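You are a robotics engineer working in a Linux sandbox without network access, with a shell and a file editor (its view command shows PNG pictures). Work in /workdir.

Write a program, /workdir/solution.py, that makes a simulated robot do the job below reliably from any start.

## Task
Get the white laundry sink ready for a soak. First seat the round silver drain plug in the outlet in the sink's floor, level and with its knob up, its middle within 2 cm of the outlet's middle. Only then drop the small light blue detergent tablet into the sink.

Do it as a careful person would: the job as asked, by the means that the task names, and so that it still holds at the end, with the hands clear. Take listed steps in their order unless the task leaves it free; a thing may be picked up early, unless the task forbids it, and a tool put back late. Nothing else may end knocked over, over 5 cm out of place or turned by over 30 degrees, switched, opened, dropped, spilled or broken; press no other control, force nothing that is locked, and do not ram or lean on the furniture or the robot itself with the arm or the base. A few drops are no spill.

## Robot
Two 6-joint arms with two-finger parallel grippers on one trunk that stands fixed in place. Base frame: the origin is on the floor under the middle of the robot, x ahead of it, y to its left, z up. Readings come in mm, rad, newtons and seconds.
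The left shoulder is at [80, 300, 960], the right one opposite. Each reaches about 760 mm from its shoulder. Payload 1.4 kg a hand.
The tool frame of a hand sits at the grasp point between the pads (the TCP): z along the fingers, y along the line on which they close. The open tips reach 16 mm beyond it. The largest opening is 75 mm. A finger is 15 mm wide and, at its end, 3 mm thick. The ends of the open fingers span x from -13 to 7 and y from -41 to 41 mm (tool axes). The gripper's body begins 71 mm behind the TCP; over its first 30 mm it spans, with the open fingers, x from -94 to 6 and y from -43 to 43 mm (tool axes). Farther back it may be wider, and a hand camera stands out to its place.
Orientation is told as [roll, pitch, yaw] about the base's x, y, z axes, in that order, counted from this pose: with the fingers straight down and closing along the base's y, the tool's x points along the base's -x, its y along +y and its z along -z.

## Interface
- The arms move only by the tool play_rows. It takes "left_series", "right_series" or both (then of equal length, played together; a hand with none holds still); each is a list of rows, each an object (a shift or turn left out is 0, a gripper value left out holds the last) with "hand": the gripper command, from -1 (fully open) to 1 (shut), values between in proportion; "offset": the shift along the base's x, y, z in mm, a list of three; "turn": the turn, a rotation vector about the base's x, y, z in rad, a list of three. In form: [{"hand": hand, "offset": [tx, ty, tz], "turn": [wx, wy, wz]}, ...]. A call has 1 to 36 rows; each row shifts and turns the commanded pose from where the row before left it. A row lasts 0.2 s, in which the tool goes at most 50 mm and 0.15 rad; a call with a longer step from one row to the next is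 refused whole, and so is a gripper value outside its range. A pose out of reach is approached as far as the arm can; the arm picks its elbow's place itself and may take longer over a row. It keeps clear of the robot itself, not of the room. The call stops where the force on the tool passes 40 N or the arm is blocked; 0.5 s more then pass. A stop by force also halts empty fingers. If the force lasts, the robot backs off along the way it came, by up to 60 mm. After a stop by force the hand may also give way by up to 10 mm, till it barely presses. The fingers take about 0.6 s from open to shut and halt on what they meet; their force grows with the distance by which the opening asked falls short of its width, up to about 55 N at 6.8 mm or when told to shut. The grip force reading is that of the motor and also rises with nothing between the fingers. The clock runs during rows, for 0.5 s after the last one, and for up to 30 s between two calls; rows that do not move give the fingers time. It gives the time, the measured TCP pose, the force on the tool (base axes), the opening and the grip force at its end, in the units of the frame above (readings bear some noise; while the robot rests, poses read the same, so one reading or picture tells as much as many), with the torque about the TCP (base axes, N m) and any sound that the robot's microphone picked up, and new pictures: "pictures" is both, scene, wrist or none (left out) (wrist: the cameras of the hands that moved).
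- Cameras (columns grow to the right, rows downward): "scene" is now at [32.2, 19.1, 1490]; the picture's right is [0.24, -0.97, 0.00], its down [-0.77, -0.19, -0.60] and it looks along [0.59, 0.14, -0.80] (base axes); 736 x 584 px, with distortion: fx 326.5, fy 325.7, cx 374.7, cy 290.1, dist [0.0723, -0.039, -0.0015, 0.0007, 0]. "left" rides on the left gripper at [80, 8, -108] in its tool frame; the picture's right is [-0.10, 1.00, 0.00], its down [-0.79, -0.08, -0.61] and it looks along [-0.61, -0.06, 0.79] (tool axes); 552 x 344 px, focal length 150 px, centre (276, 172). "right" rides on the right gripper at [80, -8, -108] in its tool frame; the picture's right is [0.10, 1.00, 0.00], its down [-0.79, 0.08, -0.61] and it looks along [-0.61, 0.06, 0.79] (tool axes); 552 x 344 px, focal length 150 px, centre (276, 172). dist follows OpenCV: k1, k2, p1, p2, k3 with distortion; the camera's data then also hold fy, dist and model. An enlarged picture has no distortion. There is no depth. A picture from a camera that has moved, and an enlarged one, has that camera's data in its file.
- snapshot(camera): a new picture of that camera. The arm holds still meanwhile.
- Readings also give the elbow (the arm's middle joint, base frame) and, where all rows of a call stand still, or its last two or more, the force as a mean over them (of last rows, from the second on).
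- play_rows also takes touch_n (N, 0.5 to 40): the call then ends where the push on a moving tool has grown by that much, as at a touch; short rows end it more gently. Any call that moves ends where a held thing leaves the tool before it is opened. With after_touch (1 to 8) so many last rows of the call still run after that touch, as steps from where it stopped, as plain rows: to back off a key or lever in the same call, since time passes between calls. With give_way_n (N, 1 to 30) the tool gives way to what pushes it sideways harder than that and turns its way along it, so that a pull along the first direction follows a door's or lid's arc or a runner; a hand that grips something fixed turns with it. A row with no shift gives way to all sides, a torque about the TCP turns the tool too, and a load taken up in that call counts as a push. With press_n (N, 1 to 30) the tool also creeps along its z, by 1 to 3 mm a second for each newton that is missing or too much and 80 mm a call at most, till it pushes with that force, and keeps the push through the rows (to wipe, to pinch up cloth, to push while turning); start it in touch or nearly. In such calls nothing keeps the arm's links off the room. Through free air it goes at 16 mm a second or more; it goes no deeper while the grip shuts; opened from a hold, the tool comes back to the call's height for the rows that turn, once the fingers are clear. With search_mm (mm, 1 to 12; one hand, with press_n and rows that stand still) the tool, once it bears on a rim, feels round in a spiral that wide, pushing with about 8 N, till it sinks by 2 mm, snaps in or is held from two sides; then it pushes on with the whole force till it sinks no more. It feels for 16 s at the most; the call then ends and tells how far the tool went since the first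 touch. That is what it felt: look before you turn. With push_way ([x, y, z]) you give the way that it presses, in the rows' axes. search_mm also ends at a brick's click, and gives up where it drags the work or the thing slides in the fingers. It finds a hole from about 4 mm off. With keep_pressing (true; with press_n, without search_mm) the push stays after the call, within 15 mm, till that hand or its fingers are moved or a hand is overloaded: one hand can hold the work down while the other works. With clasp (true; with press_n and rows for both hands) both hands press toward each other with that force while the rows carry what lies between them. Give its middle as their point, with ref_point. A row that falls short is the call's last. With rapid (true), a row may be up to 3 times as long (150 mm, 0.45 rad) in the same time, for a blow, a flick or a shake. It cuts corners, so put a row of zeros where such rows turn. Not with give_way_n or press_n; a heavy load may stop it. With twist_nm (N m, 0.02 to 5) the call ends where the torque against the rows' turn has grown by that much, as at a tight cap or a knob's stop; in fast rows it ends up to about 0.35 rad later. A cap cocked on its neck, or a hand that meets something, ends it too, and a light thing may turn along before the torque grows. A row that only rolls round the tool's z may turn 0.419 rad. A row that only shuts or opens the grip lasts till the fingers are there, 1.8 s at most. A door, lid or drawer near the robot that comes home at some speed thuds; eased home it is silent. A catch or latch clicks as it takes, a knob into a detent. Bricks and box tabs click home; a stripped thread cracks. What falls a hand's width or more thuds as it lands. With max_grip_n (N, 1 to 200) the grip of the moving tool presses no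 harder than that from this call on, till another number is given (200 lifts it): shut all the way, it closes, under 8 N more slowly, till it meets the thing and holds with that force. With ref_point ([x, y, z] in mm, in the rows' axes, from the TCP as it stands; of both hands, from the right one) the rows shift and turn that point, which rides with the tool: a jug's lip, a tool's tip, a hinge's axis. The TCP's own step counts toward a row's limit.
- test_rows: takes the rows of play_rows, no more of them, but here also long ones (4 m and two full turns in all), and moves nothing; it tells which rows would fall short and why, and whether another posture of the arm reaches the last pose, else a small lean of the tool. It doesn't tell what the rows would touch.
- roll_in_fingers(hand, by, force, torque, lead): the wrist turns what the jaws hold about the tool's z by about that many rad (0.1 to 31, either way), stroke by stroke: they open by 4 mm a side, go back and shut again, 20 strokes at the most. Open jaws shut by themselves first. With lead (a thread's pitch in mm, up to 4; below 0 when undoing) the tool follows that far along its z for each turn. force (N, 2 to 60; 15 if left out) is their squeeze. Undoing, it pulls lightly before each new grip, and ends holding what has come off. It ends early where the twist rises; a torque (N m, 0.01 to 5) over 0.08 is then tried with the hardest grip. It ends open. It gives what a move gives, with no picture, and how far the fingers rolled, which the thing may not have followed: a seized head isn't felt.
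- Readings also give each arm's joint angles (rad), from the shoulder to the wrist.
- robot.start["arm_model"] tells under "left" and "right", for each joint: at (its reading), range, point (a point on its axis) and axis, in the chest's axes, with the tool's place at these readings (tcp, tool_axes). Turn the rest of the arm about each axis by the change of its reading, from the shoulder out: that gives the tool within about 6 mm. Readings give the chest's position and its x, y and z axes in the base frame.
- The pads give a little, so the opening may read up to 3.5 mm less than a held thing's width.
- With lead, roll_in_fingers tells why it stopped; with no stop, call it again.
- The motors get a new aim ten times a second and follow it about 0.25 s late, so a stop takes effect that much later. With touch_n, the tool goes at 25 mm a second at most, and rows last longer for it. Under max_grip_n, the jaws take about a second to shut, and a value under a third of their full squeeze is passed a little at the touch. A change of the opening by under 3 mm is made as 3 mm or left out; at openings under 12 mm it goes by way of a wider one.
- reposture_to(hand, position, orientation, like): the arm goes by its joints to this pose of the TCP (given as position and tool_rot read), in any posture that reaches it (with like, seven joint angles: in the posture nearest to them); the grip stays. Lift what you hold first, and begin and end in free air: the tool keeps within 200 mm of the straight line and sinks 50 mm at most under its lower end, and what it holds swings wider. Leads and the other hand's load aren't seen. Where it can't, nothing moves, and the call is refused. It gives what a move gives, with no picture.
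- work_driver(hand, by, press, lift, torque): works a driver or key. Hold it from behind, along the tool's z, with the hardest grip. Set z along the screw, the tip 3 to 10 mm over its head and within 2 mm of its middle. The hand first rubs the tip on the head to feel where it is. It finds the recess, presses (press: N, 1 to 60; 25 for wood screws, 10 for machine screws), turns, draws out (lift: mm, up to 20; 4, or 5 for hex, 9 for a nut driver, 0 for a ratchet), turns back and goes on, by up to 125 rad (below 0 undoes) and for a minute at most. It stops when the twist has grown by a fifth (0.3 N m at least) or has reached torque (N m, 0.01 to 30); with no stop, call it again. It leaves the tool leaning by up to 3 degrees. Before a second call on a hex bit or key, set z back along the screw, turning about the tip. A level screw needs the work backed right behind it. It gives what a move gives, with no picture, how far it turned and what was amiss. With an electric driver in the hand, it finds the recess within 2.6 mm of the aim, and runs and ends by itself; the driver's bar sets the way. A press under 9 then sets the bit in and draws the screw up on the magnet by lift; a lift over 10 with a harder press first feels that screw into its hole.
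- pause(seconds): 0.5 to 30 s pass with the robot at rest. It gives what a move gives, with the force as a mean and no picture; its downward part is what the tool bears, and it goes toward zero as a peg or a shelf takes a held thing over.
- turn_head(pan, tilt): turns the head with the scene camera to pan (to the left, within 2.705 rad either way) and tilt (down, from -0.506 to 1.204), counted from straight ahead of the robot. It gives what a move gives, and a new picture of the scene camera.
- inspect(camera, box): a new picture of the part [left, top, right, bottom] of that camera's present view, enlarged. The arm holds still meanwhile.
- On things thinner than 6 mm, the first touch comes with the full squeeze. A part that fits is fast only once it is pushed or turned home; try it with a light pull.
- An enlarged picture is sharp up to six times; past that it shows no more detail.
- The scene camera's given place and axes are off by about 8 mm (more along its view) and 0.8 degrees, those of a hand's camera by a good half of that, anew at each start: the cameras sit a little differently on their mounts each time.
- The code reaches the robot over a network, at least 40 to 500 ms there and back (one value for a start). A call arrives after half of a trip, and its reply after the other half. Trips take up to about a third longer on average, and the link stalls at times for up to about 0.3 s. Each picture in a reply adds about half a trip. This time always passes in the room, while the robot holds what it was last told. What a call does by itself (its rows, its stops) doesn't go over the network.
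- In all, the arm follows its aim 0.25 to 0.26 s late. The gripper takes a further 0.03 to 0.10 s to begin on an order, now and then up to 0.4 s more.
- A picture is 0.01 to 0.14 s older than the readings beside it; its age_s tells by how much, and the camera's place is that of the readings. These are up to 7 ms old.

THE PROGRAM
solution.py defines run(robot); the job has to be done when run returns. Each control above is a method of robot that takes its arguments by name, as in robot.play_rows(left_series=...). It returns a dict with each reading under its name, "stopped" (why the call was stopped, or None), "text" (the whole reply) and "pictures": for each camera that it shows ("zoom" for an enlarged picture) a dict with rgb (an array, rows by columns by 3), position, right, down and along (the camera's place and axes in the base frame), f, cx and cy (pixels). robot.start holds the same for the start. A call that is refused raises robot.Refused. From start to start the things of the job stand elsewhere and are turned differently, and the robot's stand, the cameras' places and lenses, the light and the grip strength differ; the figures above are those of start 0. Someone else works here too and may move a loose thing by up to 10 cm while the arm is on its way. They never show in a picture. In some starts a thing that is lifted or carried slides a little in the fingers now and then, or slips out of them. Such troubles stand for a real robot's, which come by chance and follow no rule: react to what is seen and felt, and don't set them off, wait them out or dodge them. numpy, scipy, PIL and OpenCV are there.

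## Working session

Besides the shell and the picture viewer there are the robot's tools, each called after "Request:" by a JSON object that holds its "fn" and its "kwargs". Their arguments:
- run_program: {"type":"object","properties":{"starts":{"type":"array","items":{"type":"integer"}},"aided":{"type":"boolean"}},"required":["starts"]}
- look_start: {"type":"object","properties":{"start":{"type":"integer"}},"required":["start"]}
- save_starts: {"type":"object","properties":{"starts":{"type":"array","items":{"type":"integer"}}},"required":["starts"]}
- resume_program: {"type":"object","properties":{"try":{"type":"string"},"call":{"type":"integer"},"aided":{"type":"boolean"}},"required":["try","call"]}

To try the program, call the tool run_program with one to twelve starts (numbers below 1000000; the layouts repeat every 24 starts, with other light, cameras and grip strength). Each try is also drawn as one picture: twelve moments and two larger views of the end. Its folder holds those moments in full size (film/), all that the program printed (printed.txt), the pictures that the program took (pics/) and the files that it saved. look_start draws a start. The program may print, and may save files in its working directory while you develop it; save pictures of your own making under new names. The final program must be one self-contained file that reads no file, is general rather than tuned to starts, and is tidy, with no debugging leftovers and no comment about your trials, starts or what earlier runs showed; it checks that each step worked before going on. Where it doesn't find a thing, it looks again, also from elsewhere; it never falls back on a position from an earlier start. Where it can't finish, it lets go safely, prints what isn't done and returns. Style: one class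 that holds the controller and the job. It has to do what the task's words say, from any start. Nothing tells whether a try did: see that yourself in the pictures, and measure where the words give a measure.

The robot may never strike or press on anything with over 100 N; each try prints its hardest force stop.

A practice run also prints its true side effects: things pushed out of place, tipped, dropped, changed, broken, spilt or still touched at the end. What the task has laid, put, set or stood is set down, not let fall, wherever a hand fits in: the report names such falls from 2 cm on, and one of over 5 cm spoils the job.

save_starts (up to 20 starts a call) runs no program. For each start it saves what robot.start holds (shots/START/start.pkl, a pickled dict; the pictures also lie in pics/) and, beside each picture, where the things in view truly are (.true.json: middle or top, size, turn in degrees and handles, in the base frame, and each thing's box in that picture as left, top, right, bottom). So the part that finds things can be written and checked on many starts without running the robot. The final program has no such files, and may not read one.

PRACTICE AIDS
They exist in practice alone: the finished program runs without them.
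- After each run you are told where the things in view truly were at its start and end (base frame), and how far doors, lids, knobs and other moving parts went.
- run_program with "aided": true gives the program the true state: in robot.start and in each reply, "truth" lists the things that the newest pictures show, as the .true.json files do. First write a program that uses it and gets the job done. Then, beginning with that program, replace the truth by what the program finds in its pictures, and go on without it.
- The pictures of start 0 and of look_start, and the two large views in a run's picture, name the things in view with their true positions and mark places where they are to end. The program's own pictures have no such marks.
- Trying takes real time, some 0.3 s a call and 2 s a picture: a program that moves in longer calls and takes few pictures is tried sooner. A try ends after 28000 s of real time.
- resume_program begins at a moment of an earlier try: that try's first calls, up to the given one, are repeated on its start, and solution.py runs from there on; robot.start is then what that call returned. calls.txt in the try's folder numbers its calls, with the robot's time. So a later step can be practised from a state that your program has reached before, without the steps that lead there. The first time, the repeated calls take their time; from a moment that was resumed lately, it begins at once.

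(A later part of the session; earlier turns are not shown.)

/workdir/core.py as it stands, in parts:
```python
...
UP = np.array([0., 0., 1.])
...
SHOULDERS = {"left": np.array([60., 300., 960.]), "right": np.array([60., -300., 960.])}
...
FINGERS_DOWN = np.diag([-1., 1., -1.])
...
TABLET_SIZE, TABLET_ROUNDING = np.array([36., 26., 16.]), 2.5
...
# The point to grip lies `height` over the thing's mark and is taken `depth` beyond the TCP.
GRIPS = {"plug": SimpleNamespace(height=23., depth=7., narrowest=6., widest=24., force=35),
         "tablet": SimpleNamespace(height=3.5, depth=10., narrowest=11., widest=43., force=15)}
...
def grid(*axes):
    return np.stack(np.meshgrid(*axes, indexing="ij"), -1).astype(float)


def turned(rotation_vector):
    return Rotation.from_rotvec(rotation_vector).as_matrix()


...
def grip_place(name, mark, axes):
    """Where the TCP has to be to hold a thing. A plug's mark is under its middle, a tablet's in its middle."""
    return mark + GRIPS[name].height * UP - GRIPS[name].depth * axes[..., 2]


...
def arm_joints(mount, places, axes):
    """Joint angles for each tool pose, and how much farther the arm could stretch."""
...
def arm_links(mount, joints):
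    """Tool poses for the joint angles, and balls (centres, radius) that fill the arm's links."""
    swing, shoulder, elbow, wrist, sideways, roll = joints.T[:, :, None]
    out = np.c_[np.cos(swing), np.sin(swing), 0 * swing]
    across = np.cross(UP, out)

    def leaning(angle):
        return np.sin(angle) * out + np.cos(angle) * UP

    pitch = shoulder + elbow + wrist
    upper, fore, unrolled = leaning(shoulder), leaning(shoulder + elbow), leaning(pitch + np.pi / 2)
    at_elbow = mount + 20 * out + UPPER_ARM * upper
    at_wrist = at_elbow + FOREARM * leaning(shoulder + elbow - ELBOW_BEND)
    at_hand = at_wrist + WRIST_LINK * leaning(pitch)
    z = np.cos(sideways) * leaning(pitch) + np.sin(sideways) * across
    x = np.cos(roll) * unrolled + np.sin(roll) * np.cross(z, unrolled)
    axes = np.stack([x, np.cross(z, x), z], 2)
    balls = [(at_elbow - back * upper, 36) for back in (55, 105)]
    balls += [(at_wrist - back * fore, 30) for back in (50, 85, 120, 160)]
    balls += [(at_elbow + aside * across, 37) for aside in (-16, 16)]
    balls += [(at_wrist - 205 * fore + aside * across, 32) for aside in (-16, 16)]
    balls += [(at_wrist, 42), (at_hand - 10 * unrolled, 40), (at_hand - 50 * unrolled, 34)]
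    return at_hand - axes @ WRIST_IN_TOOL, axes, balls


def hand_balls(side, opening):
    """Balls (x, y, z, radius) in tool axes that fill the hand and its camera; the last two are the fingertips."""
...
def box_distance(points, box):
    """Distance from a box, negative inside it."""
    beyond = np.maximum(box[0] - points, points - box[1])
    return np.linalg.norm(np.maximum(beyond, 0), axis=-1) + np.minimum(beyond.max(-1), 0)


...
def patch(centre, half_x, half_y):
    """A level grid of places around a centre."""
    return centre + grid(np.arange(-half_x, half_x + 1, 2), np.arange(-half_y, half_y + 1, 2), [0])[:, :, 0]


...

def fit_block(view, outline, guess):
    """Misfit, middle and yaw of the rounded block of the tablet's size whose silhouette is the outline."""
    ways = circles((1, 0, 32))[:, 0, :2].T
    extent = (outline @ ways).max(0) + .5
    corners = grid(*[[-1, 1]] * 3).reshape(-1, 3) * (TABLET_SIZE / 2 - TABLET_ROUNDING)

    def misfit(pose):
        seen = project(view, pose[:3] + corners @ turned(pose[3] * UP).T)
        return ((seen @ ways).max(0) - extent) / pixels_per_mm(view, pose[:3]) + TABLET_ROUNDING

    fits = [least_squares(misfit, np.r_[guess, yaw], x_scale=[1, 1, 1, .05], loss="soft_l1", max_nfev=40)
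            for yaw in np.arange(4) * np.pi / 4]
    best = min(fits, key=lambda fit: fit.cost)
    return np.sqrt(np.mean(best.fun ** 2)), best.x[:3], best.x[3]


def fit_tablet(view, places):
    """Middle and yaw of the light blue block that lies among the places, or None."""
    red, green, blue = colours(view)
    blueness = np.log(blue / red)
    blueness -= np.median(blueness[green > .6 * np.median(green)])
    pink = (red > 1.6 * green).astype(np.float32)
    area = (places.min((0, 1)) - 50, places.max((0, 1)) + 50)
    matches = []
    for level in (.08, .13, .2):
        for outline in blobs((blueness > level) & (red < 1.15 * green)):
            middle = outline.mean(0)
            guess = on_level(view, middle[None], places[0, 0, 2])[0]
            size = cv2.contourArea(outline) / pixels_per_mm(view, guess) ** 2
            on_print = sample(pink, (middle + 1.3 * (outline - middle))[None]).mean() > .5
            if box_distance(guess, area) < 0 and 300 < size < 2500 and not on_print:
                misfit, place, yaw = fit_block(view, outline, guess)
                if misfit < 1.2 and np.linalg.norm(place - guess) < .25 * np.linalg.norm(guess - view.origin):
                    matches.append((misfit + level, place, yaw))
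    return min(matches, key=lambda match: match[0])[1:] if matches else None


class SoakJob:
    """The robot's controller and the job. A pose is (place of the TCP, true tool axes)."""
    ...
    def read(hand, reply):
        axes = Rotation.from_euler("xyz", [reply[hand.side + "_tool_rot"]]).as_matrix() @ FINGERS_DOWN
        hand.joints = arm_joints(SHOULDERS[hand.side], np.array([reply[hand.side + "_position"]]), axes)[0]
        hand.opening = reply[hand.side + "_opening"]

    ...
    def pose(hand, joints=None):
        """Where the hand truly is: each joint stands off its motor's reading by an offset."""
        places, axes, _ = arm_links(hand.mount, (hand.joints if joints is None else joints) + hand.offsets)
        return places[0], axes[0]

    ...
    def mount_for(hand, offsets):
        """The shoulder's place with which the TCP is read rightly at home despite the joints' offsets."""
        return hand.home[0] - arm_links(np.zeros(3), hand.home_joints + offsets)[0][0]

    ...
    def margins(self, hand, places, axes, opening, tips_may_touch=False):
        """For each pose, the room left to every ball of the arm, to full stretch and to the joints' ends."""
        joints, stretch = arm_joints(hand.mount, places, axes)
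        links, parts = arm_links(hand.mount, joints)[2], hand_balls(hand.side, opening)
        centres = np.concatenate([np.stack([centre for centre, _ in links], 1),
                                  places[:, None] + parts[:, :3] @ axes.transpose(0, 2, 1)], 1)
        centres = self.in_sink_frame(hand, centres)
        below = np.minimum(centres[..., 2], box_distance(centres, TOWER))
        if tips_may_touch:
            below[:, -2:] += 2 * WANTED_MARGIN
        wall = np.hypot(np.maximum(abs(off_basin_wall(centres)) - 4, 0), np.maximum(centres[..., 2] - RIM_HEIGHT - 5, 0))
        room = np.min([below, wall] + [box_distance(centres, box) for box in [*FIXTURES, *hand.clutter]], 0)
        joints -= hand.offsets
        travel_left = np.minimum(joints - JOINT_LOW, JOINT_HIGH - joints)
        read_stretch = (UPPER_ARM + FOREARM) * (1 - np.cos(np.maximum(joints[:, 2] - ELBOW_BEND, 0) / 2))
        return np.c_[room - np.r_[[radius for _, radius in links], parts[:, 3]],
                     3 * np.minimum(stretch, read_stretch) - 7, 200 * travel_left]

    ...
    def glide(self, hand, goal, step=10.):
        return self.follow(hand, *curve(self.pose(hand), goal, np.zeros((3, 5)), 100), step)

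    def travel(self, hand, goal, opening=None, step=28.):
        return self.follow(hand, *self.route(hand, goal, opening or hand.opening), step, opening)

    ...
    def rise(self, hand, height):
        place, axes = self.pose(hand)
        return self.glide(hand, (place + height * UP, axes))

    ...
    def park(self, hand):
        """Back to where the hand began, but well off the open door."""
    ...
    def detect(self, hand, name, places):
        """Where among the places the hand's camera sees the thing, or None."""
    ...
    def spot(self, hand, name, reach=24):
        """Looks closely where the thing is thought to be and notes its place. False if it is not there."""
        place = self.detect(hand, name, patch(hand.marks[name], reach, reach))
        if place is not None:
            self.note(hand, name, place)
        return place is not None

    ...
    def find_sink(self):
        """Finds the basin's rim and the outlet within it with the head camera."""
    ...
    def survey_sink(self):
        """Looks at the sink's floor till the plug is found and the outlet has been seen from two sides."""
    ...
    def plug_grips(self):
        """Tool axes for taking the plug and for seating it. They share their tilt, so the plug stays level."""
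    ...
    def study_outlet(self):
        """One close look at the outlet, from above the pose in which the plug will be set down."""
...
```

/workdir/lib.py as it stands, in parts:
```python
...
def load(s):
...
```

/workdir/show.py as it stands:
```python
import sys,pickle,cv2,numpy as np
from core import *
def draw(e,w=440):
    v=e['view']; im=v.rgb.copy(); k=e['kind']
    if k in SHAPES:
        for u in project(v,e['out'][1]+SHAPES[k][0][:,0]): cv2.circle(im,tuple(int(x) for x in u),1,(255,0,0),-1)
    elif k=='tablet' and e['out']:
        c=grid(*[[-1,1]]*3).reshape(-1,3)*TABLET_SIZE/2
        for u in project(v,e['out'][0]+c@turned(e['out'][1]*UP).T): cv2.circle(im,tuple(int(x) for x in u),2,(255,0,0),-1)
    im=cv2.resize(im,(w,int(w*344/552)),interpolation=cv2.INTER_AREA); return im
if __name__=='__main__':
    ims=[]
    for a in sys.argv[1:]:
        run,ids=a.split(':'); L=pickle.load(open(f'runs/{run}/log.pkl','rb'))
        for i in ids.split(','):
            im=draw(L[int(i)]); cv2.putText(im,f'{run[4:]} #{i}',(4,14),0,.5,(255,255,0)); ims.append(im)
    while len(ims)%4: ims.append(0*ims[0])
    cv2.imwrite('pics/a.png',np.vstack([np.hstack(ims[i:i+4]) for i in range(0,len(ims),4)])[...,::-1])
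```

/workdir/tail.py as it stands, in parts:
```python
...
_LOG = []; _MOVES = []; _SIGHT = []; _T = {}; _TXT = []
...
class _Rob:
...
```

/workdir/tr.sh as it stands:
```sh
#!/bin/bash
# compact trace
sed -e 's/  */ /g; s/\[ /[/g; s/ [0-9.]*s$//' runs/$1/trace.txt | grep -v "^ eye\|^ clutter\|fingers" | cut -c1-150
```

```bash
cd /workdir && cat > v6.py <<'EOF'
from core import *
import pickle,lib
np.set_printoptions(precision=1,suppress=True,linewidth=170)
for run,off,err,sl in (('009_start16',[.1,.2,.4,.9,-1.4,1.7],[-4.3,-7.7,-1.1],slice(4,26)),('009_start3',[.2,.1,.2,-2.1,.9,1.2],[.7,-.9,-.4],slice(4,14))):
  M,S,st=pickle.load(open(f'runs/{run}/moves.pkl','rb'))
  d,t=lib.load(int(run[9:]))
  job=SoakJob(SimpleNamespace(start=d)); h=job.left; h.sink=np.array(t['laundry sink inside']['top'])
  h.offsets=np.radians(off); h.mount=job.mount_for(h,h.offsets); print(h.mount)
  for k,r in M[sl]:
    if 'left_series' not in k: continue
    job.read(h,r); p,a=job.pose(h)
    if p[2]>605: continue
    o=[]
    for pp in (p,p-err):
        q,s=arm_joints(SHOULDERS['left'],pp[None],a[None]); b=arm_links(SHOULDERS['left'],q)[2]; o+=[(b[6][0]+b[7][0])[0]/2,s]
    print(r['t'],np.array(r['left_elbow']),*o,np.array(r['left_wrist_force']),'STOP' if r['stopped'] else '')
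EOF
python3 v6.py
```

```text
[ 66.2 302.2 961.8]
23.7 [299.  152.9 917.9] [299.5 156.7 909.2] [4.8] [302.  160.3 911.3] [5.2] [-6.3  4.9  8.3] 
26.1 [298.9 153.  916.8] [299.3 156.7 908.6] [5.7] [301.9 160.4 910.6] [6.1] [-14.8   9.3  12.9] 
28.1 [299.1 154.  915.9] [299.6 157.1 908.9] [6.9] [302.2 160.8 910.8] [7.3] [-15.8  10.8  16.2] 
30.2 [298.9 154.  917.1] [299.7 157.1 909.2] [6.6] [302.3 160.8 911.1] [7.] [-8.2  5.2  5.4] STOP
31.2 [298.9 154.  917.1] [299.7 157.2 909.1] [6.5] [302.3 160.9 911. ] [6.9] [-3.7  3.2  1.9] 
52.6 [299.3 153.  916.9] [299.4 156.9 908.5] [6.2] [302.  160.6 910.5] [6.6] [-8.8  6.   6.3] 
54.2 [298.9 153.  918. ] [299.2 156.9 907.5] [3.9] [301.8 160.5 909.7] [4.4] [-8.1  4.6  9.6] 
57.7 [298.9 153.9 917.9] [299.7 157.1 909.2] [6.2] [302.3 160.7 911.1] [6.6] [-1.9  0.6  1.7] STOP
58.7 [298.9 153.9 917.9] [299.8 156.9 910. ] [6.5] [302.4 160.6 911.9] [6.9] [-4.4  3.3  2.1] 
80.1 [300.2 154.9 919. ] [300.8 157.8 912.5] [9.] [303.4 161.6 914.2] [9.4] [-7.4  3.5  4.2] 
81.5 [301. 155. 918.] [301.1 158.8 910.9] [8.7] [303.6 162.6 912.6] [9.] [-0.8  0.9  1.6] 
83.5 [300.9 156.1 915.9] [301.2 159.4 909.6] [8.6] [303.7 163.2 911.2] [8.9] [ 1.8 -2.1  1.7] 
85.9 [303.  153.9 942.9] [304.3 157.  937.9] [18.5] [306.7 160.9 939.2] [18.9] [ 3.9 -2.4 -3.4] 
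[ 52.4 295.3 962.7]
19.2 [333.  222.9 940.9] [332.4 220.  952.9] [26.6] [332.5 220.3 954.5] [27.6] [-5.8  1.8  3.4] 
21.9 [329.  223.8 910.1] [330.2 220.9 924.2] [18.2] [330.6 221.2 926.1] [19.2] [-2.6  1.2  2.1] 
23.4 [329.  223.8 910.1] [330.2 221.1 923.5] [18.2] [330.5 221.3 925.4] [19.2] [ 6.4 -1.3 -2.5] 
24.7 [329.  223.8 910.1] [330.1 220.9 923.5] [18.8] [330.5 221.1 925.4] [19.8] [-1.3 -0.2  1.6] 
26.3 [329.  223.8 910.1] [330.3 221.2 923.9] [18.9] [330.6 221.5 925.7] [19.9] [ 0.6 -0.9 -1.3] 
27.8 [329.  223.8 910.1] [330.3 221.5 923.6] [18.9] [330.6 221.8 925.4] [19.9] [-0.8  0.3  0.6] 
29.4 [329.  224.  908.9] [330.3 221.4 923.4] [17.8] [330.6 221.7 925.3] [18.8] [-3.   0.8  0.5] 
30.7 [328.9 224.1 909.9] [330.1 220.7 923.4] [18.5] [330.4 221.  925.2] [19.5] [ 2.2 -0.1 -1.7] 
32.7 [329.  223.1 910. ] [329.9 220.2 923.5] [18.8] [330.2 220.4 925.4] [19.8] [ 3.  -0.3  0.3] 
34.7 [332.7 222.9 943. ] [332.7 220.8 953.8] [28.7] [332.8 221.2 955.3] [29.7] [-2.9 -0.9 -1. ] STOP
```

```bash
cd /workdir && python3 - <<'EOF'
s=open('core.py').read()
def rep(a,b,n=1):
    global s
    assert s.count(a)==n,(a,s.count(a))
    s=s.replace(a,b)
rep("balls = [(at_elbow - back * upper, 36) for back in (55, 105)]","balls = [(at_elbow - back * upper, 50) for back in (45, 95)]")
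rep("balls += [(at_elbow + aside * across, 37) for aside in (-16, 16)]","balls += [(at_elbow + aside * across, 56) for aside in (-10, 10)]")
rep('''        joints, stretch = arm_joints(hand.mount, places, axes)
        links, parts = arm_links(hand.mount, joints)[2], hand_balls(hand.side, opening)
''','''        joints, stretch = arm_joints(SHOULDERS[hand.side], places, axes)
        links, parts = arm_links(SHOULDERS[hand.side], joints)[2], hand_balls(hand.side, opening)
''')
rep('''        joints -= hand.offsets
''','''        joints = arm_joints(hand.mount, places, axes)[0] - hand.offsets
''')
rep("height=23., depth=7.","height=23., depth=9.")
open('core.py','w').write(s)
EOF
cat core.py tail.py > solution.py; ./tr.sh 009_start3 | grep "fit.*tablet"
```

```text
 fit#18 tablet (array([20.9, 4.5, -16.6]), -2)
 fit#19 tablet (array([10.8, 1.9, -5.4]), -2)
 fit#21 tablet (array([8.7, 2.3, -2.9]), -2)
 fit#23 tablet (array([5.8, 3.2, -2.6]), -1)
 fit#24 tablet (array([4. , 5.1, -0.1]), -1)
 fit#26 tablet None
 fit#27 tablet (array([11.2, 3.1, 0.4]), -5)
 fit#28 tablet (array([11. , 1.4, 0.6]), -3)
 fit#30 tablet (array([8.9, 2.5, -1. ]), -2)
 fit#32 tablet (array([1.9, 1.6, -1.1]), -3)
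 fit#33 tablet (array([2.5, 3.9, -1.7]), 0)
 fit#35 tablet None
 fit#36 tablet (array([16.1, -19.2, -46.5]), -6)
 fit#37 tablet (array([6.7, -8. , -17.7]), -3)
```

```bash
cd /workdir && python3 show.py 009_start3:24,26,33,35,36,37,27,32
```

```text
(no output)
```

View /workdir/pics/a.png

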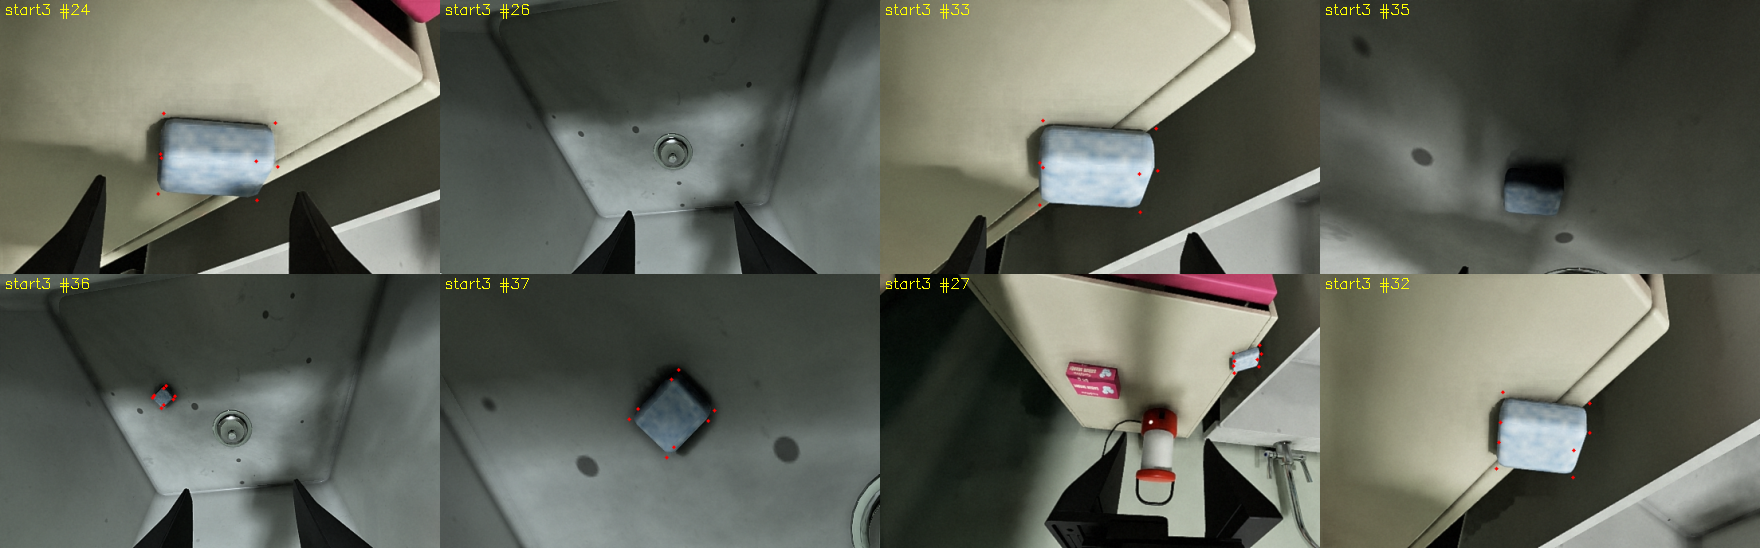

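```bash
cd /workdir && python3 - <<'EOF'
s=open('core.py').read()
def rep(a,b,n=1):
    global s
    assert s.count(a)==n,(a,s.count(a))
    s=s.replace(a,b)
rep('''def fit_block(view, outline, guess):
    """Misfit, middle and yaw of the rounded block of the tablet's size whose silhouette is the outline."""''','''def fit_block(view, outline, guess, lit_layers):
    """Misfit, middle and yaw of the rounded block of the tablet's size whose lit part has the outline."""''')
rep("corners = grid(*[[-1, 1]] * 3).reshape(-1, 3) * (TABLET_SIZE","corners = grid([-1, 1], [-1, 1], lit_layers).reshape(-1, 3) * (TABLET_SIZE")
a=s.index("            if box_distance(guess, area) < 0 and 300"); b=s.index("    return min(matches, key=lambda match: match[0])[1:]")
s=s[:a]+'''            if box_distance(guess, area) > 0 or on_print or not 300 < size < 2500:
                continue
            # Where the tablet's sides lie in deep shadow, only its top shows blue.
            for lit_layers, doubt in (([-1, 1], level), ([1], level + .6)):
                misfit, place, yaw = fit_block(view, outline, guess, lit_layers)
                if misfit < 1.2 and np.linalg.norm(place - guess) < .25 * np.linalg.norm(guess - view.origin):
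                    matches.append((misfit + doubt, place, yaw))
'''+s[b:]
open('core.py','w').write(s)
EOF
cat core.py tail.py > solution.py; cat > v7.py <<'EOF'
from core import *
import pickle,glob,sys
np.set_printoptions(precision=1,suppress=True,linewidth=170)
for f in sorted(glob.glob(f'runs/{sys.argv[1]}*/log.pkl')):
    for i,e in enumerate(pickle.load(open(f,'rb'))):
        if e['kind']!='tablet': continue
        o=fit_tablet(e['view'],e['corners'])
        if (o is None)!=(e['out'] is None) or (o and np.linalg.norm(o[0]-e['out'][0])>.5) or o is None: print(f[5:17],i,e['out'] and e['out'][0]-e['truth'],o and o[0]-e['truth'])
EOF
python3 v7.py 00[679]
```

```text
006_start0/l 18 [ 3.   1.5 13.3] [16.9  6.6 -0.8]
006_start0/l 19 None [14.5  5.6  1.3]
006_start0/l 21 [4.9 4.7 0.4] [2.3 5.7 2.4]
006_start0/l 22 None [ 8.8  3.1 -3.1]
006_start0/l 24 [-1.7 -9.1 16.9] [15.3  3.4 -0.4]
006_start0/l 25 [16.6  4.3 -2. ] [15.1  3.2 -0.5]
006_start0/l 28 None [ 3.3  6.6 -3.7]
006_start0/l 29 [-1.7  2.8  5.5] [11.   7.3 -8.4]
006_start0/l 30 None [ 6.7  5.6 -4.1]
006_start0/l 32 [ 3.3  8.1 -2.4] [ 1.8  8.5 -1.2]
006_start0/l 33 None [ 6.5  7.  -5.5]
006_start0/l 35 [-6.  -2.5  7.8] [ 9.4  9.2 -8.4]
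006_start0/l 36 [ 12.2  11.7 -11.7] [ 5.4  6.1 -4.7]
006_start0/l 38 None [ 2.6  6.2 -3.9]
006_start0/l 39 [-4.2  1.3  8.9] [ 8.8  5.8 -4.6]
006_start0/l 40 None [ 7.7  5.6 -3.9]
006_start0/l 42 [ 3.6  8.4 -1.7] [ 2.2  9.  -0.4]
006_start0/l 43 None [ 7.9  7.1 -5.3]
006_start0/l 45 [-9.  -4.6 11.7] [ 5.9  7.2 -4.6]
006_start0/l 46 [ 8.5  8.9 -7.5] [ 5.2  6.4 -4. ]
006_start0/l 48 None [ 2.5  6.2 -3.6]
006_start0/l 49 [-5.2  0.7 10.4] [ 8.6  5.7 -4.3]
006_start0/l 50 [ 14.9   7.8 -11.1] [ 8.   5.3 -3.9]
006_start0/l 52 [ 4.6  8.  -6. ] [ 5.5  7.7 -6.7]
006_start0/l 54 None [ 5.   1.6 -3.8]
006_start0/l 55 [-3.2  2.   5.1] [ 24.3  12.7 -24.3]
006_start0/l 56 None [ 6.3  5.6 -5.5]
006_start0/l 58 [10.   5.4 -9.2] [ 1.4  8.1 -2.3]
006_start0/l 59 None [ 6.1  6.5 -6.4]
006_start0/l 61 [-8.9 -5.1  9.8] [ 5.3  5.7 -5. ]
006_start0/l 62 [  9.5   9.2 -10. ] [ 5.7  6.1 -6. ]
006_start0/l 64 None [ 1.5  5.7 -4.1]
006_start0/l 65 [ 9.9  7.8 -8.3] [ 8.7  7.3 -7.1]
006_start0/l 66 None [ 5.7  6.  -4.5]
006_start0/l 68 [ 4.9  8.3 -4.8] [ 2.4  9.  -2.7]
006_start0/l 69 None [ 6.5  7.6 -6.3]
006_start0/l 71 [-7.7 -2.7  8.5] [ 22.1  20.4 -22.8]
006_start0/l 72 [ 10.5  11.6 -11. ] [ 5.1  7.2 -5.5]
006_start0/l 74 None [ 1.   5.5 -4. ]
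007_start22/ 19 None None
009_start3/l 26 None None
009_start3/l 35 None None
```

Request:
{"fn": "run_program", "kwargs": {"starts": [10,16,15], "aided": true}}

```text
start 10: the program ran to its end; ended at 59 s after 34 calls; force stops 0; side effects: none; picture: runs/010_start10/film.png
truly, at the start (base frame, mm): plug middle [620.0, 1.0, 563.0], turned -173.0 degrees; laundry sink plug hole top [575.0, 150.0, 550.0], turned -90.0 degrees; detergent tablet middle [655.0, -336.0, 868.0], turned -48.0 degrees; laundry sink inside top [545.0, 150.0, 550.0], turned -90.0 degrees; bath soap box middle [560.0, -508.0, 875.0], turned -90.0 degrees; pink tower drawer middle [597.0, -380.0, 729.0], slid to 0.0 (shut 0.0, open 281.0); bath soap box middle [612.0, -281.0, 681.0], turned -91.0 degrees; bath soap box middle [610.0, -378.0, 681.0], turned -88.0 degrees; lantern switch middle [705.0, -310.0, 889.0], turned to -0.0 degrees (shut 0.0, open 50.0); bath soap box middle [678.0, -281.0, 681.0], turned -88.0 degrees; bath soap box middle [676.0, -377.0, 681.0], turned -90.0 degrees; emergency lantern middle [760.0, -310.0, 980.0], turned -90.0 degrees; green tower drawer middle [597.0, -380.0, 521.0], slid to 0.0 (shut 0.0, open 281.0)
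truly, at the end (base frame, mm): plug middle [623.0, 0.0, 563.0], turned -172.0 degrees; laundry sink plug hole top [575.0, 150.0, 550.0], turned -90.0 degrees; detergent tablet middle [655.0, -336.0, 868.0], turned -48.0 degrees; laundry sink inside top [545.0, 150.0, 550.0], turned -90.0 degrees; bath soap box middle [560.0, -508.0, 875.0], turned -90.0 degrees; pink tower drawer middle [597.0, -380.0, 729.0], slid to 0.0 (shut 0.0, open 281.0); lantern switch middle [705.0, -310.0, 889.0], turned to -0.0 degrees (shut 0.0, open 50.0); bath soap box middle [612.0, -281.0, 681.0], turned -91.0 degrees; bath soap box middle [610.0, -378.0, 681.0], turned -88.0 degrees; bath soap box middle [612.0, -474.0, 681.0], turned -91.0 degrees; emergency lantern middle [760.0, -310.0, 980.0], turned -90.0 degrees; bath soap box middle [678.0, -281.0, 681.0], turned -88.0 degrees; bath soap box middle [676.0, -377.0, 681.0], turned -90.0 degrees; green tower drawer middle [597.0, -380.0, 521.0], slid to 0.0 (shut 0.0, open 281.0)
truly, parts that move: pink tower drawer slides from 0 (shut) to 281 (open) mm: 0 at the start, 0 to 0 on the way, 0 at the end; lantern switch turns from 0 (shut) to 50 (open) degrees: -0 at the start, -0 to -0 on the way, -0 at the end; green tower drawer slides from 0 (shut) to 281 (open) mm: 0 at the start, 0 to 0 on the way, 0 at the end; tap spout turns from 0 (shut) to 60 (open) degrees: 0 at the start, 0 to 0 on the way, 0 at the end; hot tap turns from 0 (shut) to 85 (open) degrees: 0 at the start, 0 to 0 on the way, 0 at the end; cold tap turns from 0 (shut) to 85 (open) degrees: 0 at the start, 0 to 0 on the way, 0 at the end
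Stopped, as the plug is out of reach. Not done: seating the plug and dropping the tablet into the sink.
t 59.1 stops 0 takes 1

start 16: the program ran to its end; ended at 112 s after 62 calls; force stops 0; side effects: none; picture: runs/010_start16/film.png
truly, at the start (base frame, mm): plug middle [587.0, -47.0, 563.0], turned 128.0 degrees; laundry sink plug hole top [575.0, 150.0, 550.0], turned -90.0 degrees; detergent tablet middle [533.0, -226.0, 868.0], turned 132.0 degrees; laundry sink inside top [545.0, 150.0, 550.0], turned -90.0 degrees; bath soap box middle [560.0, -415.0, 875.0], turned -90.0 degrees; pink tower drawer middle [597.0, -380.0, 729.0], slid to 0.0 (shut 0.0, open 281.0); bath soap box middle [612.0, -281.0, 681.0], turned -91.0 degrees; bath soap box middle [610.0, -378.0, 681.0], turned -88.0 degrees; lantern switch middle [705.0, -310.0, 889.0], turned to -0.0 degrees (shut 0.0, open 50.0); bath soap box middle [678.0, -281.0, 681.0], turned -88.0 degrees; bath soap box middle [676.0, -377.0, 681.0], turned -90.0 degrees; emergency lantern middle [760.0, -310.0, 980.0], turned -90.0 degrees; green tower drawer middle [597.0, -380.0, 521.0], slid to 0.0 (shut 0.0, open 281.0)
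truly, at the end (base frame, mm): plug middle [576.0, 146.0, 566.0], turned 129.0 degrees; laundry sink plug hole top [575.0, 150.0, 550.0], turned -90.0 degrees; detergent tablet middle [481.0, -13.0, 558.0], turned 143.0 degrees; laundry sink inside top [545.0, 150.0, 550.0], turned -90.0 degrees; bath soap box middle [560.0, -415.0, 875.0], turned -90.0 degrees; pink tower drawer middle [597.0, -380.0, 729.0], slid to 0.0 (shut 0.0, open 281.0); lantern switch middle [705.0, -310.0, 889.0], turned to -0.0 degrees (shut 0.0, open 50.0); bath soap box middle [612.0, -281.0, 681.0], turned -91.0 degrees; bath soap box middle [610.0, -378.0, 681.0], turned -88.0 degrees; emergency lantern middle [760.0, -310.0, 980.0], turned -90.0 degrees; bath soap box middle [612.0, -474.0, 681.0], turned -91.0 degrees; tap spout middle [769.0, 150.0, 1130.0], turned to 0.0 degrees (shut 0.0, open 60.0)
truly, parts that move: pink tower drawer slides from 0 (shut) to 281 (open) mm: 0 at the start, 0 to 0 on the way, 0 at the end; lantern switch turns from 0 (shut) to 50 (open) degrees: -0 at the start, -0 to -0 on the way, -0 at the end; green tower drawer slides from 0 (shut) to 281 (open) mm: 0 at the start, 0 to 0 on the way, 0 at the end; hot tap turns from 0 (shut) to 85 (open) degrees: 0 at the start, 0 to 0 on the way, 0 at the end; tap spout turns from 0 (shut) to 60 (open) degrees: 0 at the start, 0 to 0 on the way, 0 at the end; cold tap turns from 0 (shut) to 85 (open) degrees: 0 at the start, 0 to 0 on the way, 0 at the end; blue tower drawer slides from 0 (shut) to 281 (open) mm: 0 at the start, 0 to 0 on the way, 0 at the end
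The plug is seated and the tablet lies in the sink.
t 111.3 stops 0 takes 2

start 15: the program ran to its end; ended at 145 s after 82 calls; force stops 0; side effects: none; picture: runs/010_start15/film.png
truly, at the start (base frame, mm): plug middle [630.0, 52.0, 563.0], turned 153.0 degrees; laundry sink plug hole top [575.0, 200.0, 550.0], turned -90.0 degrees; detergent tablet middle [536.0, -242.0, 868.0], turned 36.0 degrees; laundry sink inside top [545.0, 200.0, 550.0], turned -90.0 degrees; bath soap box middle [525.0, -400.0, 875.0], turned -90.0 degrees; pink tower drawer middle [597.0, -330.0, 729.0], slid to 0.0 (shut 0.0, open 281.0); bath soap box middle [610.0, -328.0, 681.0], turned -88.0 degrees; bath soap box middle [612.0, -231.0, 681.0], turned -91.0 degrees; lantern switch middle [705.0, -260.0, 889.0], turned to -0.0 degrees (shut 0.0, open 50.0); bath soap box middle [612.0, -424.0, 681.0], turned -91.0 degrees; bath soap box middle [676.0, -327.0, 681.0], turned -90.0 degrees; bath soap box middle [678.0, -231.0, 681.0], turned -88.0 degrees; emergency lantern middle [760.0, -260.0, 980.0], turned -90.0 degrees; green tower drawer middle [597.0, -330.0, 521.0], slid to 0.0 (shut 0.0, open 281.0); emergency lantern cord middle [833.0, -396.0, 928.0]
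truly, at the end (base frame, mm): plug middle [571.0, 198.0, 564.0], turned 156.0 degrees; laundry sink plug hole top [575.0, 200.0, 550.0], turned -90.0 degrees; detergent tablet middle [484.0, 101.0, 558.0], turned 37.0 degrees; laundry sink inside top [545.0, 200.0, 550.0], turned -90.0 degrees; bath soap box middle [525.0, -400.0, 875.0], turned -90.0 degrees; pink tower drawer middle [597.0, -330.0, 729.0], slid to 0.0 (shut 0.0, open 281.0); lantern switch middle [705.0, -260.0, 889.0], turned to -0.0 degrees (shut 0.0, open 50.0); bath soap box middle [612.0, -231.0, 681.0], turned -91.0 degrees; bath soap box middle [610.0, -328.0, 681.0], turned -88.0 degrees; bath soap box middle [612.0, -424.0, 681.0], turned -91.0 degrees; emergency lantern middle [760.0, -260.0, 980.0], turned -90.0 degrees; tap spout middle [769.0, 200.0, 1130.0], turned to 0.0 degrees (shut 0.0, open 60.0)
truly, parts that move: pink tower drawer slides from 0 (shut) to 281 (open) mm: 0 at the start, 0 to 0 on the way, 0 at the end; lantern switch turns from 0 (shut) to 50 (open) degrees: -0 at the start, -0 to -0 on the way, -0 at the end; green tower drawer slides from 0 (shut) to 281 (open) mm: 0 at the start, 0 to 0 on the way, 0 at the end; tap spout turns from 0 (shut) to 60 (open) degrees: 0 at the start, 0 to 0 on the way, 0 at the end; hot tap turns from 0 (shut) to 85 (open) degrees: 0 at the start, 0 to 0 on the way, 0 at the end; cold tap turns from 0 (shut) to 85 (open) degrees: 0 at the start, 0 to 0 on the way, 0 at the end
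The plug is seated and the tablet lies in the sink.
t 145.3 stops 1 takes 3
```

```bash
cd /workdir && ./tr.sh 010_start10 | grep -v "fit#" | tail -n +11 | cut -c1-125; ./tr.sh 010_start15 | grep "STOP\|^=" ; ./tr.sh 010_start16 | tail -1; grep -o "'tilt': [0-9]*" runs/010*/trace.txt
```

```text
t=11 route left [562.4 145.6 682.8] [-24. 51.] margin 53 at 5 by 15 end 71 by 10 len 157
 moved True miss [1.4 -1.8 1.2] [0.6 -0.4 -0.2]
 note outlet 0 err [-1.4 -4.1 -1. ] last [-1. 0.3 0.9] off [0. -0.1 -0.1 -5.3 -3.2 0.5]
t=15 route left [609.6 -1.4 652.3] [-24. 52.5] margin 64 at 0 by 10 end 68 by 19 len 156
 moved True miss [2.1 3.6 1.3] [-0.2 -0.5 -0.4]
 note plug 0 err [-4.7 -10.7 -0.9] last [-0.6 0.6 0.3] off [0. 0.1 -0.1 -5.6 -3.7 1. ]
t=18 route left [608.6 -6.8 607.4] [-24. 54.] margin 36 at 149 by 15 end 36 by 15 len 47
 moved True miss [4.6 -4.9 6.3] [-0.2 -0. -0. ]
 note plug 0 err [-3.9 -12.3 -1. ] last [-1.1 0.8 0.5] off [0. 0.1 -0.2 -5.6 -3.8 0.9]
 moved True miss [-3.5 2. -7.8] [0.2 0.3 0.4]
 moved True miss [-6. 3.1 -10.6] [0.4 0.7 0.3]
 moved True miss [3.7 -2.2 6.5] [-0.5 -0.8 0.1]
 moved True miss [-0.3 -0.4 0.7] [0.2 0.2 -0.2]
 moved True miss [-3.6 1.9 -5.2] [0.5 0.7 -0.3]
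 moved True miss [3.4 -1.9 3.4] [-0.2 -0.2 -0.1]
 moved True miss [2.8 -1.9 9.2] [-0.6 -0.9 -0.1]
 grip 44.0
 moved True miss [-13.2 7.6 -28.1] [1.3 2.1 -0.1]
= take False
t=40 route left [453.2 173. 884. ] [-0. 8.6] margin 55 at 100 by 15 end 72 by 33 len 338
 moved True miss [5.5 -3. 6.8] [0.8 -0.1 -0.1]
 note plug 0 err [-7.1 -9.1 -1.5] last [-0.4 -2.5 -2.1] off [0. 0.1 -0.2 -5.6 -3.7 1.8]
= plug_is_on_outlet False
t=44 route left [609.3 -6.2 651.8] [-24. 54.] margin 62 at 0 by 33 end 68 by 19 len 333
 moved True miss [3.2 2.3 12.6] [-1.2 -0.2 0.5]
 note plug 0 err [-6.3 -10.6 -1. ] last [-1.8 0.7 -0.1] off [0. 0.2 -0.1 -5.8 -3.8 1.2]
t=51 route left [400.6 300. 919. ] [-0.6 0.9] margin 46 at 149 by 33 end 46 by 33 len 449
 moved True miss [-2.3 -4.6 -8.6] [-0.4 0.6 -0.6]
t=58 route right [396.9 -300.8 920. ] [0.2 0.4] margin 70 at 149 by 33 end 70 by 33 len 36
 moved True miss [-1.8 -0.3 -5.5] [-0. 1. -0.1]
plug truth {'name': 'plug', 'centre': [623.0, 0.0, 563.0], 'size': [68.0, 68.0, 27.0], 'yaw': -172.0, 'tilt': 0, 'foot_top_z'
= plug_is_on_outlet False
= take True
 STOP play_rows stopped in row 13 (left hand): the held thing left the tool; the commanded pose is now the measured one
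= put_plug False
= plug_is_on_outlet False
= take True
= put_plug True
= plug_is_on_outlet True
= plug_is_seated True
= survey_tower True
= take True
= plug_is_seated True
= put_tablet True
= plug_is_seated True
plug truth {'name': 'plug', 'centre': [576.0, 146.0, 566.0], 'size': [68.0, 68.0, 27.0], 'yaw': 129.0, 'tilt': 1, 'foot_top_z': [552.0, 580.0], 'handl
runs/010_start10/trace.txt:'tilt': 0
runs/010_start15/trace.txt:'tilt': 0
runs/010_start16/trace.txt:'tilt': 1
```

```bash
cd /workdir && cat > v8.py <<'EOF'
from core import *
import pickle,sys
np.set_printoptions(precision=1,suppress=True,linewidth=170)
def rd(r,side): return np.array(r[side+'_position']),Rotation.from_euler('xyz',r[side+'_tool_rot']).as_matrix()@FINGERS_DOWN
run,side,a,b=sys.argv[1],sys.argv[2],int(sys.argv[3]),int(sys.argv[4])
M,S,st=pickle.load(open(f'runs/{run}/moves.pkl','rb'))
p,R=rd(st,side); last=None
for i,(k,r) in enumerate([m for m in M if side+'_series' in m[0]]):
    for row in k[side+'_series']: p=p+np.array(row.get('offset',[0,0,0.])); R=turned(np.array(row.get('turn',[0,0,0.])))@R
    pm,Rm=rd(r,side)
    if r['stopped']: p,R=pm,Rm
    qc,sc=arm_joints(SHOULDERS[side],p[None],R[None]); qm,sm=arm_joints(SHOULDERS[side],pm[None],Rm[None])
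    qc,qm=np.degrees(qc[0]),np.degrees(qm[0])
    if a<=i<b and last: print(i,len(k[side+'_series']),'dcmd',(qc-last[0])[:4],'dmeas',(qm-last[1])[:4],'lag',(qm-qc)[:4],pm-p,sc)
    last=(qc,qm)
EOF
python3 v8.py 010_start10 left 3 14; python3 v8.py 009_start3 left 3 13
```

```text
3 12 dcmd [-12.9  22.8 -44.4  20.3] dmeas [-12.4  22.5 -43.3  19. ] lag [ 0.3 -1.   1.2 -0.8] [2.5 1.6 5.6] [31.4]
4 6 dcmd [ -1.1  11.6 -12.8   0.5] dmeas [ -1.3  11.7 -14.8   2.2] lag [ 0.2 -0.8 -0.9  0.9] [ 6.7 -3.1 11.9] [14.7]
5 12 dcmd [  0.   10.8 -14.2   3.7] dmeas [ -0.   11.1 -13.1   2.6] lag [ 0.1 -0.5  0.2 -0.1] [ 2.8 -1.   4.5] [3.4]
6 5 dcmd [ 0.1 -1.1  0.6  0.1] dmeas [-0.  -0.3  1.2 -0.4] lag [-0.   0.2  0.9 -0.7] [-3.4  2.3 -5.8] [3.7]
7 8 dcmd [ 0.2 -0.7 -1.8  1.3] dmeas [ 0.1 -1.5 -1.1  0.4] lag [-0.  -0.6  1.6 -1.6] [0.5 0.  0.4] [2.8]
8 8 dcmd [-0.1  1.3  0.2  0.4] dmeas [-0.1  1.2  0.1  0.9] lag [-0.1 -0.8  1.5 -1.1] [ 0.2 -0.4  1.2] [2.9]
9 6 dcmd [ 0.1 -0.6  0.3 -1.1] dmeas [ 0.1 -0.4  0.7 -0.9] lag [-0.  -0.6  2.  -0.9] [-3.6  1.6 -3.8] [3.]
10 5 dcmd [-0.1  0.2 -1.1  0.4] dmeas [-0.   1.6 -4.7  2.3] lag [-0.   0.8 -1.7  1.1] [-0.1 -0.3 -0.5] [2.5]
11 6 dcmd [-0.  -1.8  5.2 -2.7] dmeas [ 0.  -4.5  9.4 -5.4] lag [ 0.  -1.9  2.6 -1.5] [ 2.9 -2.4  8.3] [5.4]
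12 2 dcmd [0. 0. 0. 0.] dmeas [-0.  -0.2 -0.3 -0.1] lag [ 0.  -2.1  2.3 -1.7] [ 5.6 -4.  12.2] [5.4]
13 15 dcmd [ -0.  -19.6  23.6  -4. ] dmeas [  0.  -16.5  22.5  -3.5] lag [ 0.   1.   1.2 -1.2] [ -8.1   3.9 -15. ] [31.5]
3 7 dcmd [ -1.8  15.7 -26.8   9. ] dmeas [ -1.3  15.4 -26.3   7.8] lag [ 0.2 -0.6 -0.3  0.3] [4.5 0.8 7.5] [33.3]
4 6 dcmd [-0.7 10.2 -9.2 -1.2] dmeas [-0.8 10.3 -9.2 -0.5] lag [ 0.1 -0.5 -0.3  1.1] [1.6 0.7 4.3] [20.2]
5 9 dcmd [ 0.1  7.  -7.8 -0.1] dmeas [ 0.1  6.8 -7.7 -0.4] lag [ 0.1 -0.6 -0.3  0.7] [3.1 0.  5.9] [11.6]
6 4 dcmd [ 0.  -0.1  0.5 -0.1] dmeas [ 0.   0.1  0.  -0.3] lag [ 0.1 -0.4 -0.7  0.5] [ 5.  -0.7  6.8] [12.1]
7 4 dcmd [ 0.  -0.3  0.6  0.4] dmeas [-0.  -0.1  0.6  0.1] lag [-0.  -0.1 -0.7  0.2] [ 4.  -1.1  4.7] [12.7]
8 5 dcmd [ 0.1 -0.3 -0.2  0.2] dmeas [ 0.1 -0.1  0.   0.4] lag [ 0.   0.1 -0.5  0.5] [ 0.2 -0.2  0.2] [12.5]
9 5 dcmd [-0.  -0.1 -0.3 -0.5] dmeas [ 0.1  0.1  0.  -0.4] lag [ 0.1  0.3 -0.1  0.6] [-3.4  1.1 -4.3] [12.2]
10 5 dcmd [-0.1 -0.2 -0.4  0.1] dmeas [-0.   0.2 -1.1  0.4] lag [ 0.2  0.7 -0.9  1. ] [-2.7  1.5 -4.7] [11.8]
11 4 dcmd [-0.1 -0.5  1.3 -0.6] dmeas [-0.1 -0.1  0.8 -0.7] lag [ 0.1  1.1 -1.4  0.9] [-1.7  1.2 -5.2] [13.1]
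12 3 dcmd [0. 0. 0. 0.] dmeas [-0.1 -0.1  0.3 -0.4] lag [ 0.   1.  -1.1  0.5] [-1.9  1.1 -5.5] [13.1]
```

```bash
cd /workdir && cat > v6.py <<'EOF'
from core import *
import pickle,lib
np.set_printoptions(precision=1,suppress=True,linewidth=170)
for run,off,err,sl in (('010_start10',[0,.1,-.2,-5.6,-3.8,.9],[-3.9,-12.3,-1],slice(4,14)),):
  M,S,st=pickle.load(open(f'runs/{run}/moves.pkl','rb'))
  d,t=lib.load(int(run[9:]))
  job=SoakJob(SimpleNamespace(start=d)); h=job.left; h.sink=np.array(t['laundry sink inside']['top'])+err
  h.offsets=np.radians(off); h.mount=job.mount_for(h,h.offsets); print(h.mount)
  for k,r in M[sl]:
    job.read(h,r); p,a=job.pose(h); m=job.margins(h,p[None],a[None],44,False)[0]
    print(r['t'],p,np.degrees(np.arccos(-a[2,2])).round(1),'cam',m[15].round(1),'tips',m[27:29],'elbow',m[6:8],'knob',(np.array([620,1,573])+err-p)@a,np.array(r['left_wrist_force']),r.get('left_mean force'))
EOF
python3 v6.py; python3 -c "
import cv2,numpy as np
b=cv2.imread('shots/16/pics/000_scene.png'); c=cv2.imread('shots/10/pics/000_scene.png')
f=lambda b,x,y:cv2.resize(b[y:y+110,x:x+130],None,fx=4,fy=4,interpolation=cv2.INTER_CUBIC)
cv2.imwrite('pics/a.png',np.hstack([f(b,185,220),f(b,520,270),f(c,185,200)]))"
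```

```text
[ 35.4 310.5 962.4]
20.6 [612.7 -11.8 613.8] 54.2 cam 42.3 tips [50.7 50.4] elbow [55.2 55.3] knob [32.2  2.2 26.8] [ 2.3 -0.3  0.6] [-3.33, 2.45, 4.47]
23.9 [605.7  -6.2 569.2] 53.5 cam -0.6 tips [5.8 5.9] elbow [17.2 17.3] knob [-9.1 -0.5  7.7] [ 4.8 -3.1 -2.4] [5.34, -2.66, -3.22]
25.5 [603.2  -5.  566.4] 53.1 cam -2.4 tips [2.9 3. ] elbow [17.  17.1] knob [-13.1  -0.5   8.1] [-1.4  0.8 -0.8] [-2.04, 1.43, -0.52]
27.6 [615.9 -11.9 588.8] 55.2 cam 14.6 tips [25.7 25.5] elbow [26.3 26.4] knob [13.8  0.7  9.5] [ 4.2 -1.6 -2.6] [4.85, -2.89, -4.79]
29.8 [605.5  -6.7 571.8] 53.0 cam 3.4 tips [8.3 8.4] elbow [20.  20.1] knob [-7.1  0.2  9.1] [ 0.4 -0.2  0.5] [1.59, -0.43, -1.21]
31.6 [607.5  -7.  574.4] 53.6 cam 4.5 tips [11.  11.1] elbow [21.  21.2] knob [-3.8 -0.4  9.1] [-3.8  1.3  1.8] [-2.67, 1.32, 1.12]
33.2 [613.5 -10.6 581.7] 54.4 cam 9.7 tips [18.5 18.4] elbow [21.3 21.4] knob [6.3 0.5 7.8] [ 3.1 -1.9 -1.3] [-1.0, 0.87, 0.53]
34.9 [609.8  -8.9 583.8] 54.8 cam 10.8 tips [20.7 20.5] elbow [28.3 28.5] knob [ 5.8  0.4 12.3] [-11.4   5.9   8.5] [-10.04, 5.56, 7.4]
35.9 [612.4 -10.4 587.9] 55.3 cam 13.4 tips [24.9 24.7] elbow [29.6 29.7] knob [10.9  0.8 12.1] [-10.8   4.9   8.6] [-10.01, 5.85, 7.83]
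39.5 [599.2  -2.8 634.8] 52.9 cam 66.7 tips [71.4 71.4] elbow [89.1 89.1] knob [38.7 -0.8 53. ] [-1.1  1.3 -2.3] [-0.13, -0.06, -3.05]
```

View /workdir/pics/a.png

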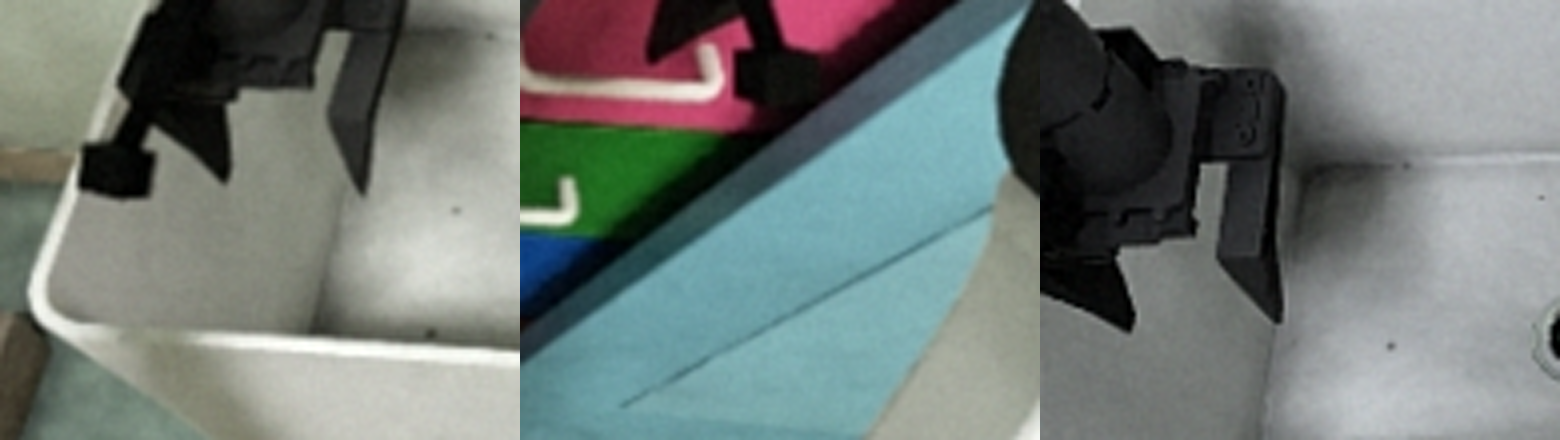

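```bash
cd /workdir && cat > explore4.py <<'EOF'

def run(robot):
    r = _Rob(robot); job = SoakJob(r); job.find_sink(); job.survey_sink(); hand = job.left; job.study_outlet()
    axes = job.plug_grips()[0]
    for h in (75, 30):
        job.travel(hand, (grip_place('plug', hand.marks['plug'], axes) + h * UP, axes), 44.); job.spot(hand, 'plug')
    mark = hand.marks['plug'].copy(); shots = []
    def look(tag):
        p = job.detect(hand, 'plug', patch(mark, 16, 16)); e = _LOG[-1]; pl, ax = job.pose(hand)
        sl = 516.3 * (1 - np.cos((hand.joints[0, 2] - .24) / 2))
        print(tag, 'slack %.1f' % sl, 'by joints', (mark + 23 * UP - pl) @ ax, 'by eye', (e['out'][1] + 23 * UP - pl) @ ax, '%.3f' % e['out'][0])
    look('hover')
    for h in (15, 5):
        job.glide(hand, (grip_place('plug', mark, axes) + h * UP, axes), 7.); look(h)
        for i in range(3):
            job.read(hand, r.pause(seconds=1)); look('  pause')
    job.rise(hand, 75); job.park(hand); pickle.dump(_LOG, open('log.pkl', 'wb'))
EOF
cat core.py tail.py explore4.py > solution.py
```

```text
(no output)
```

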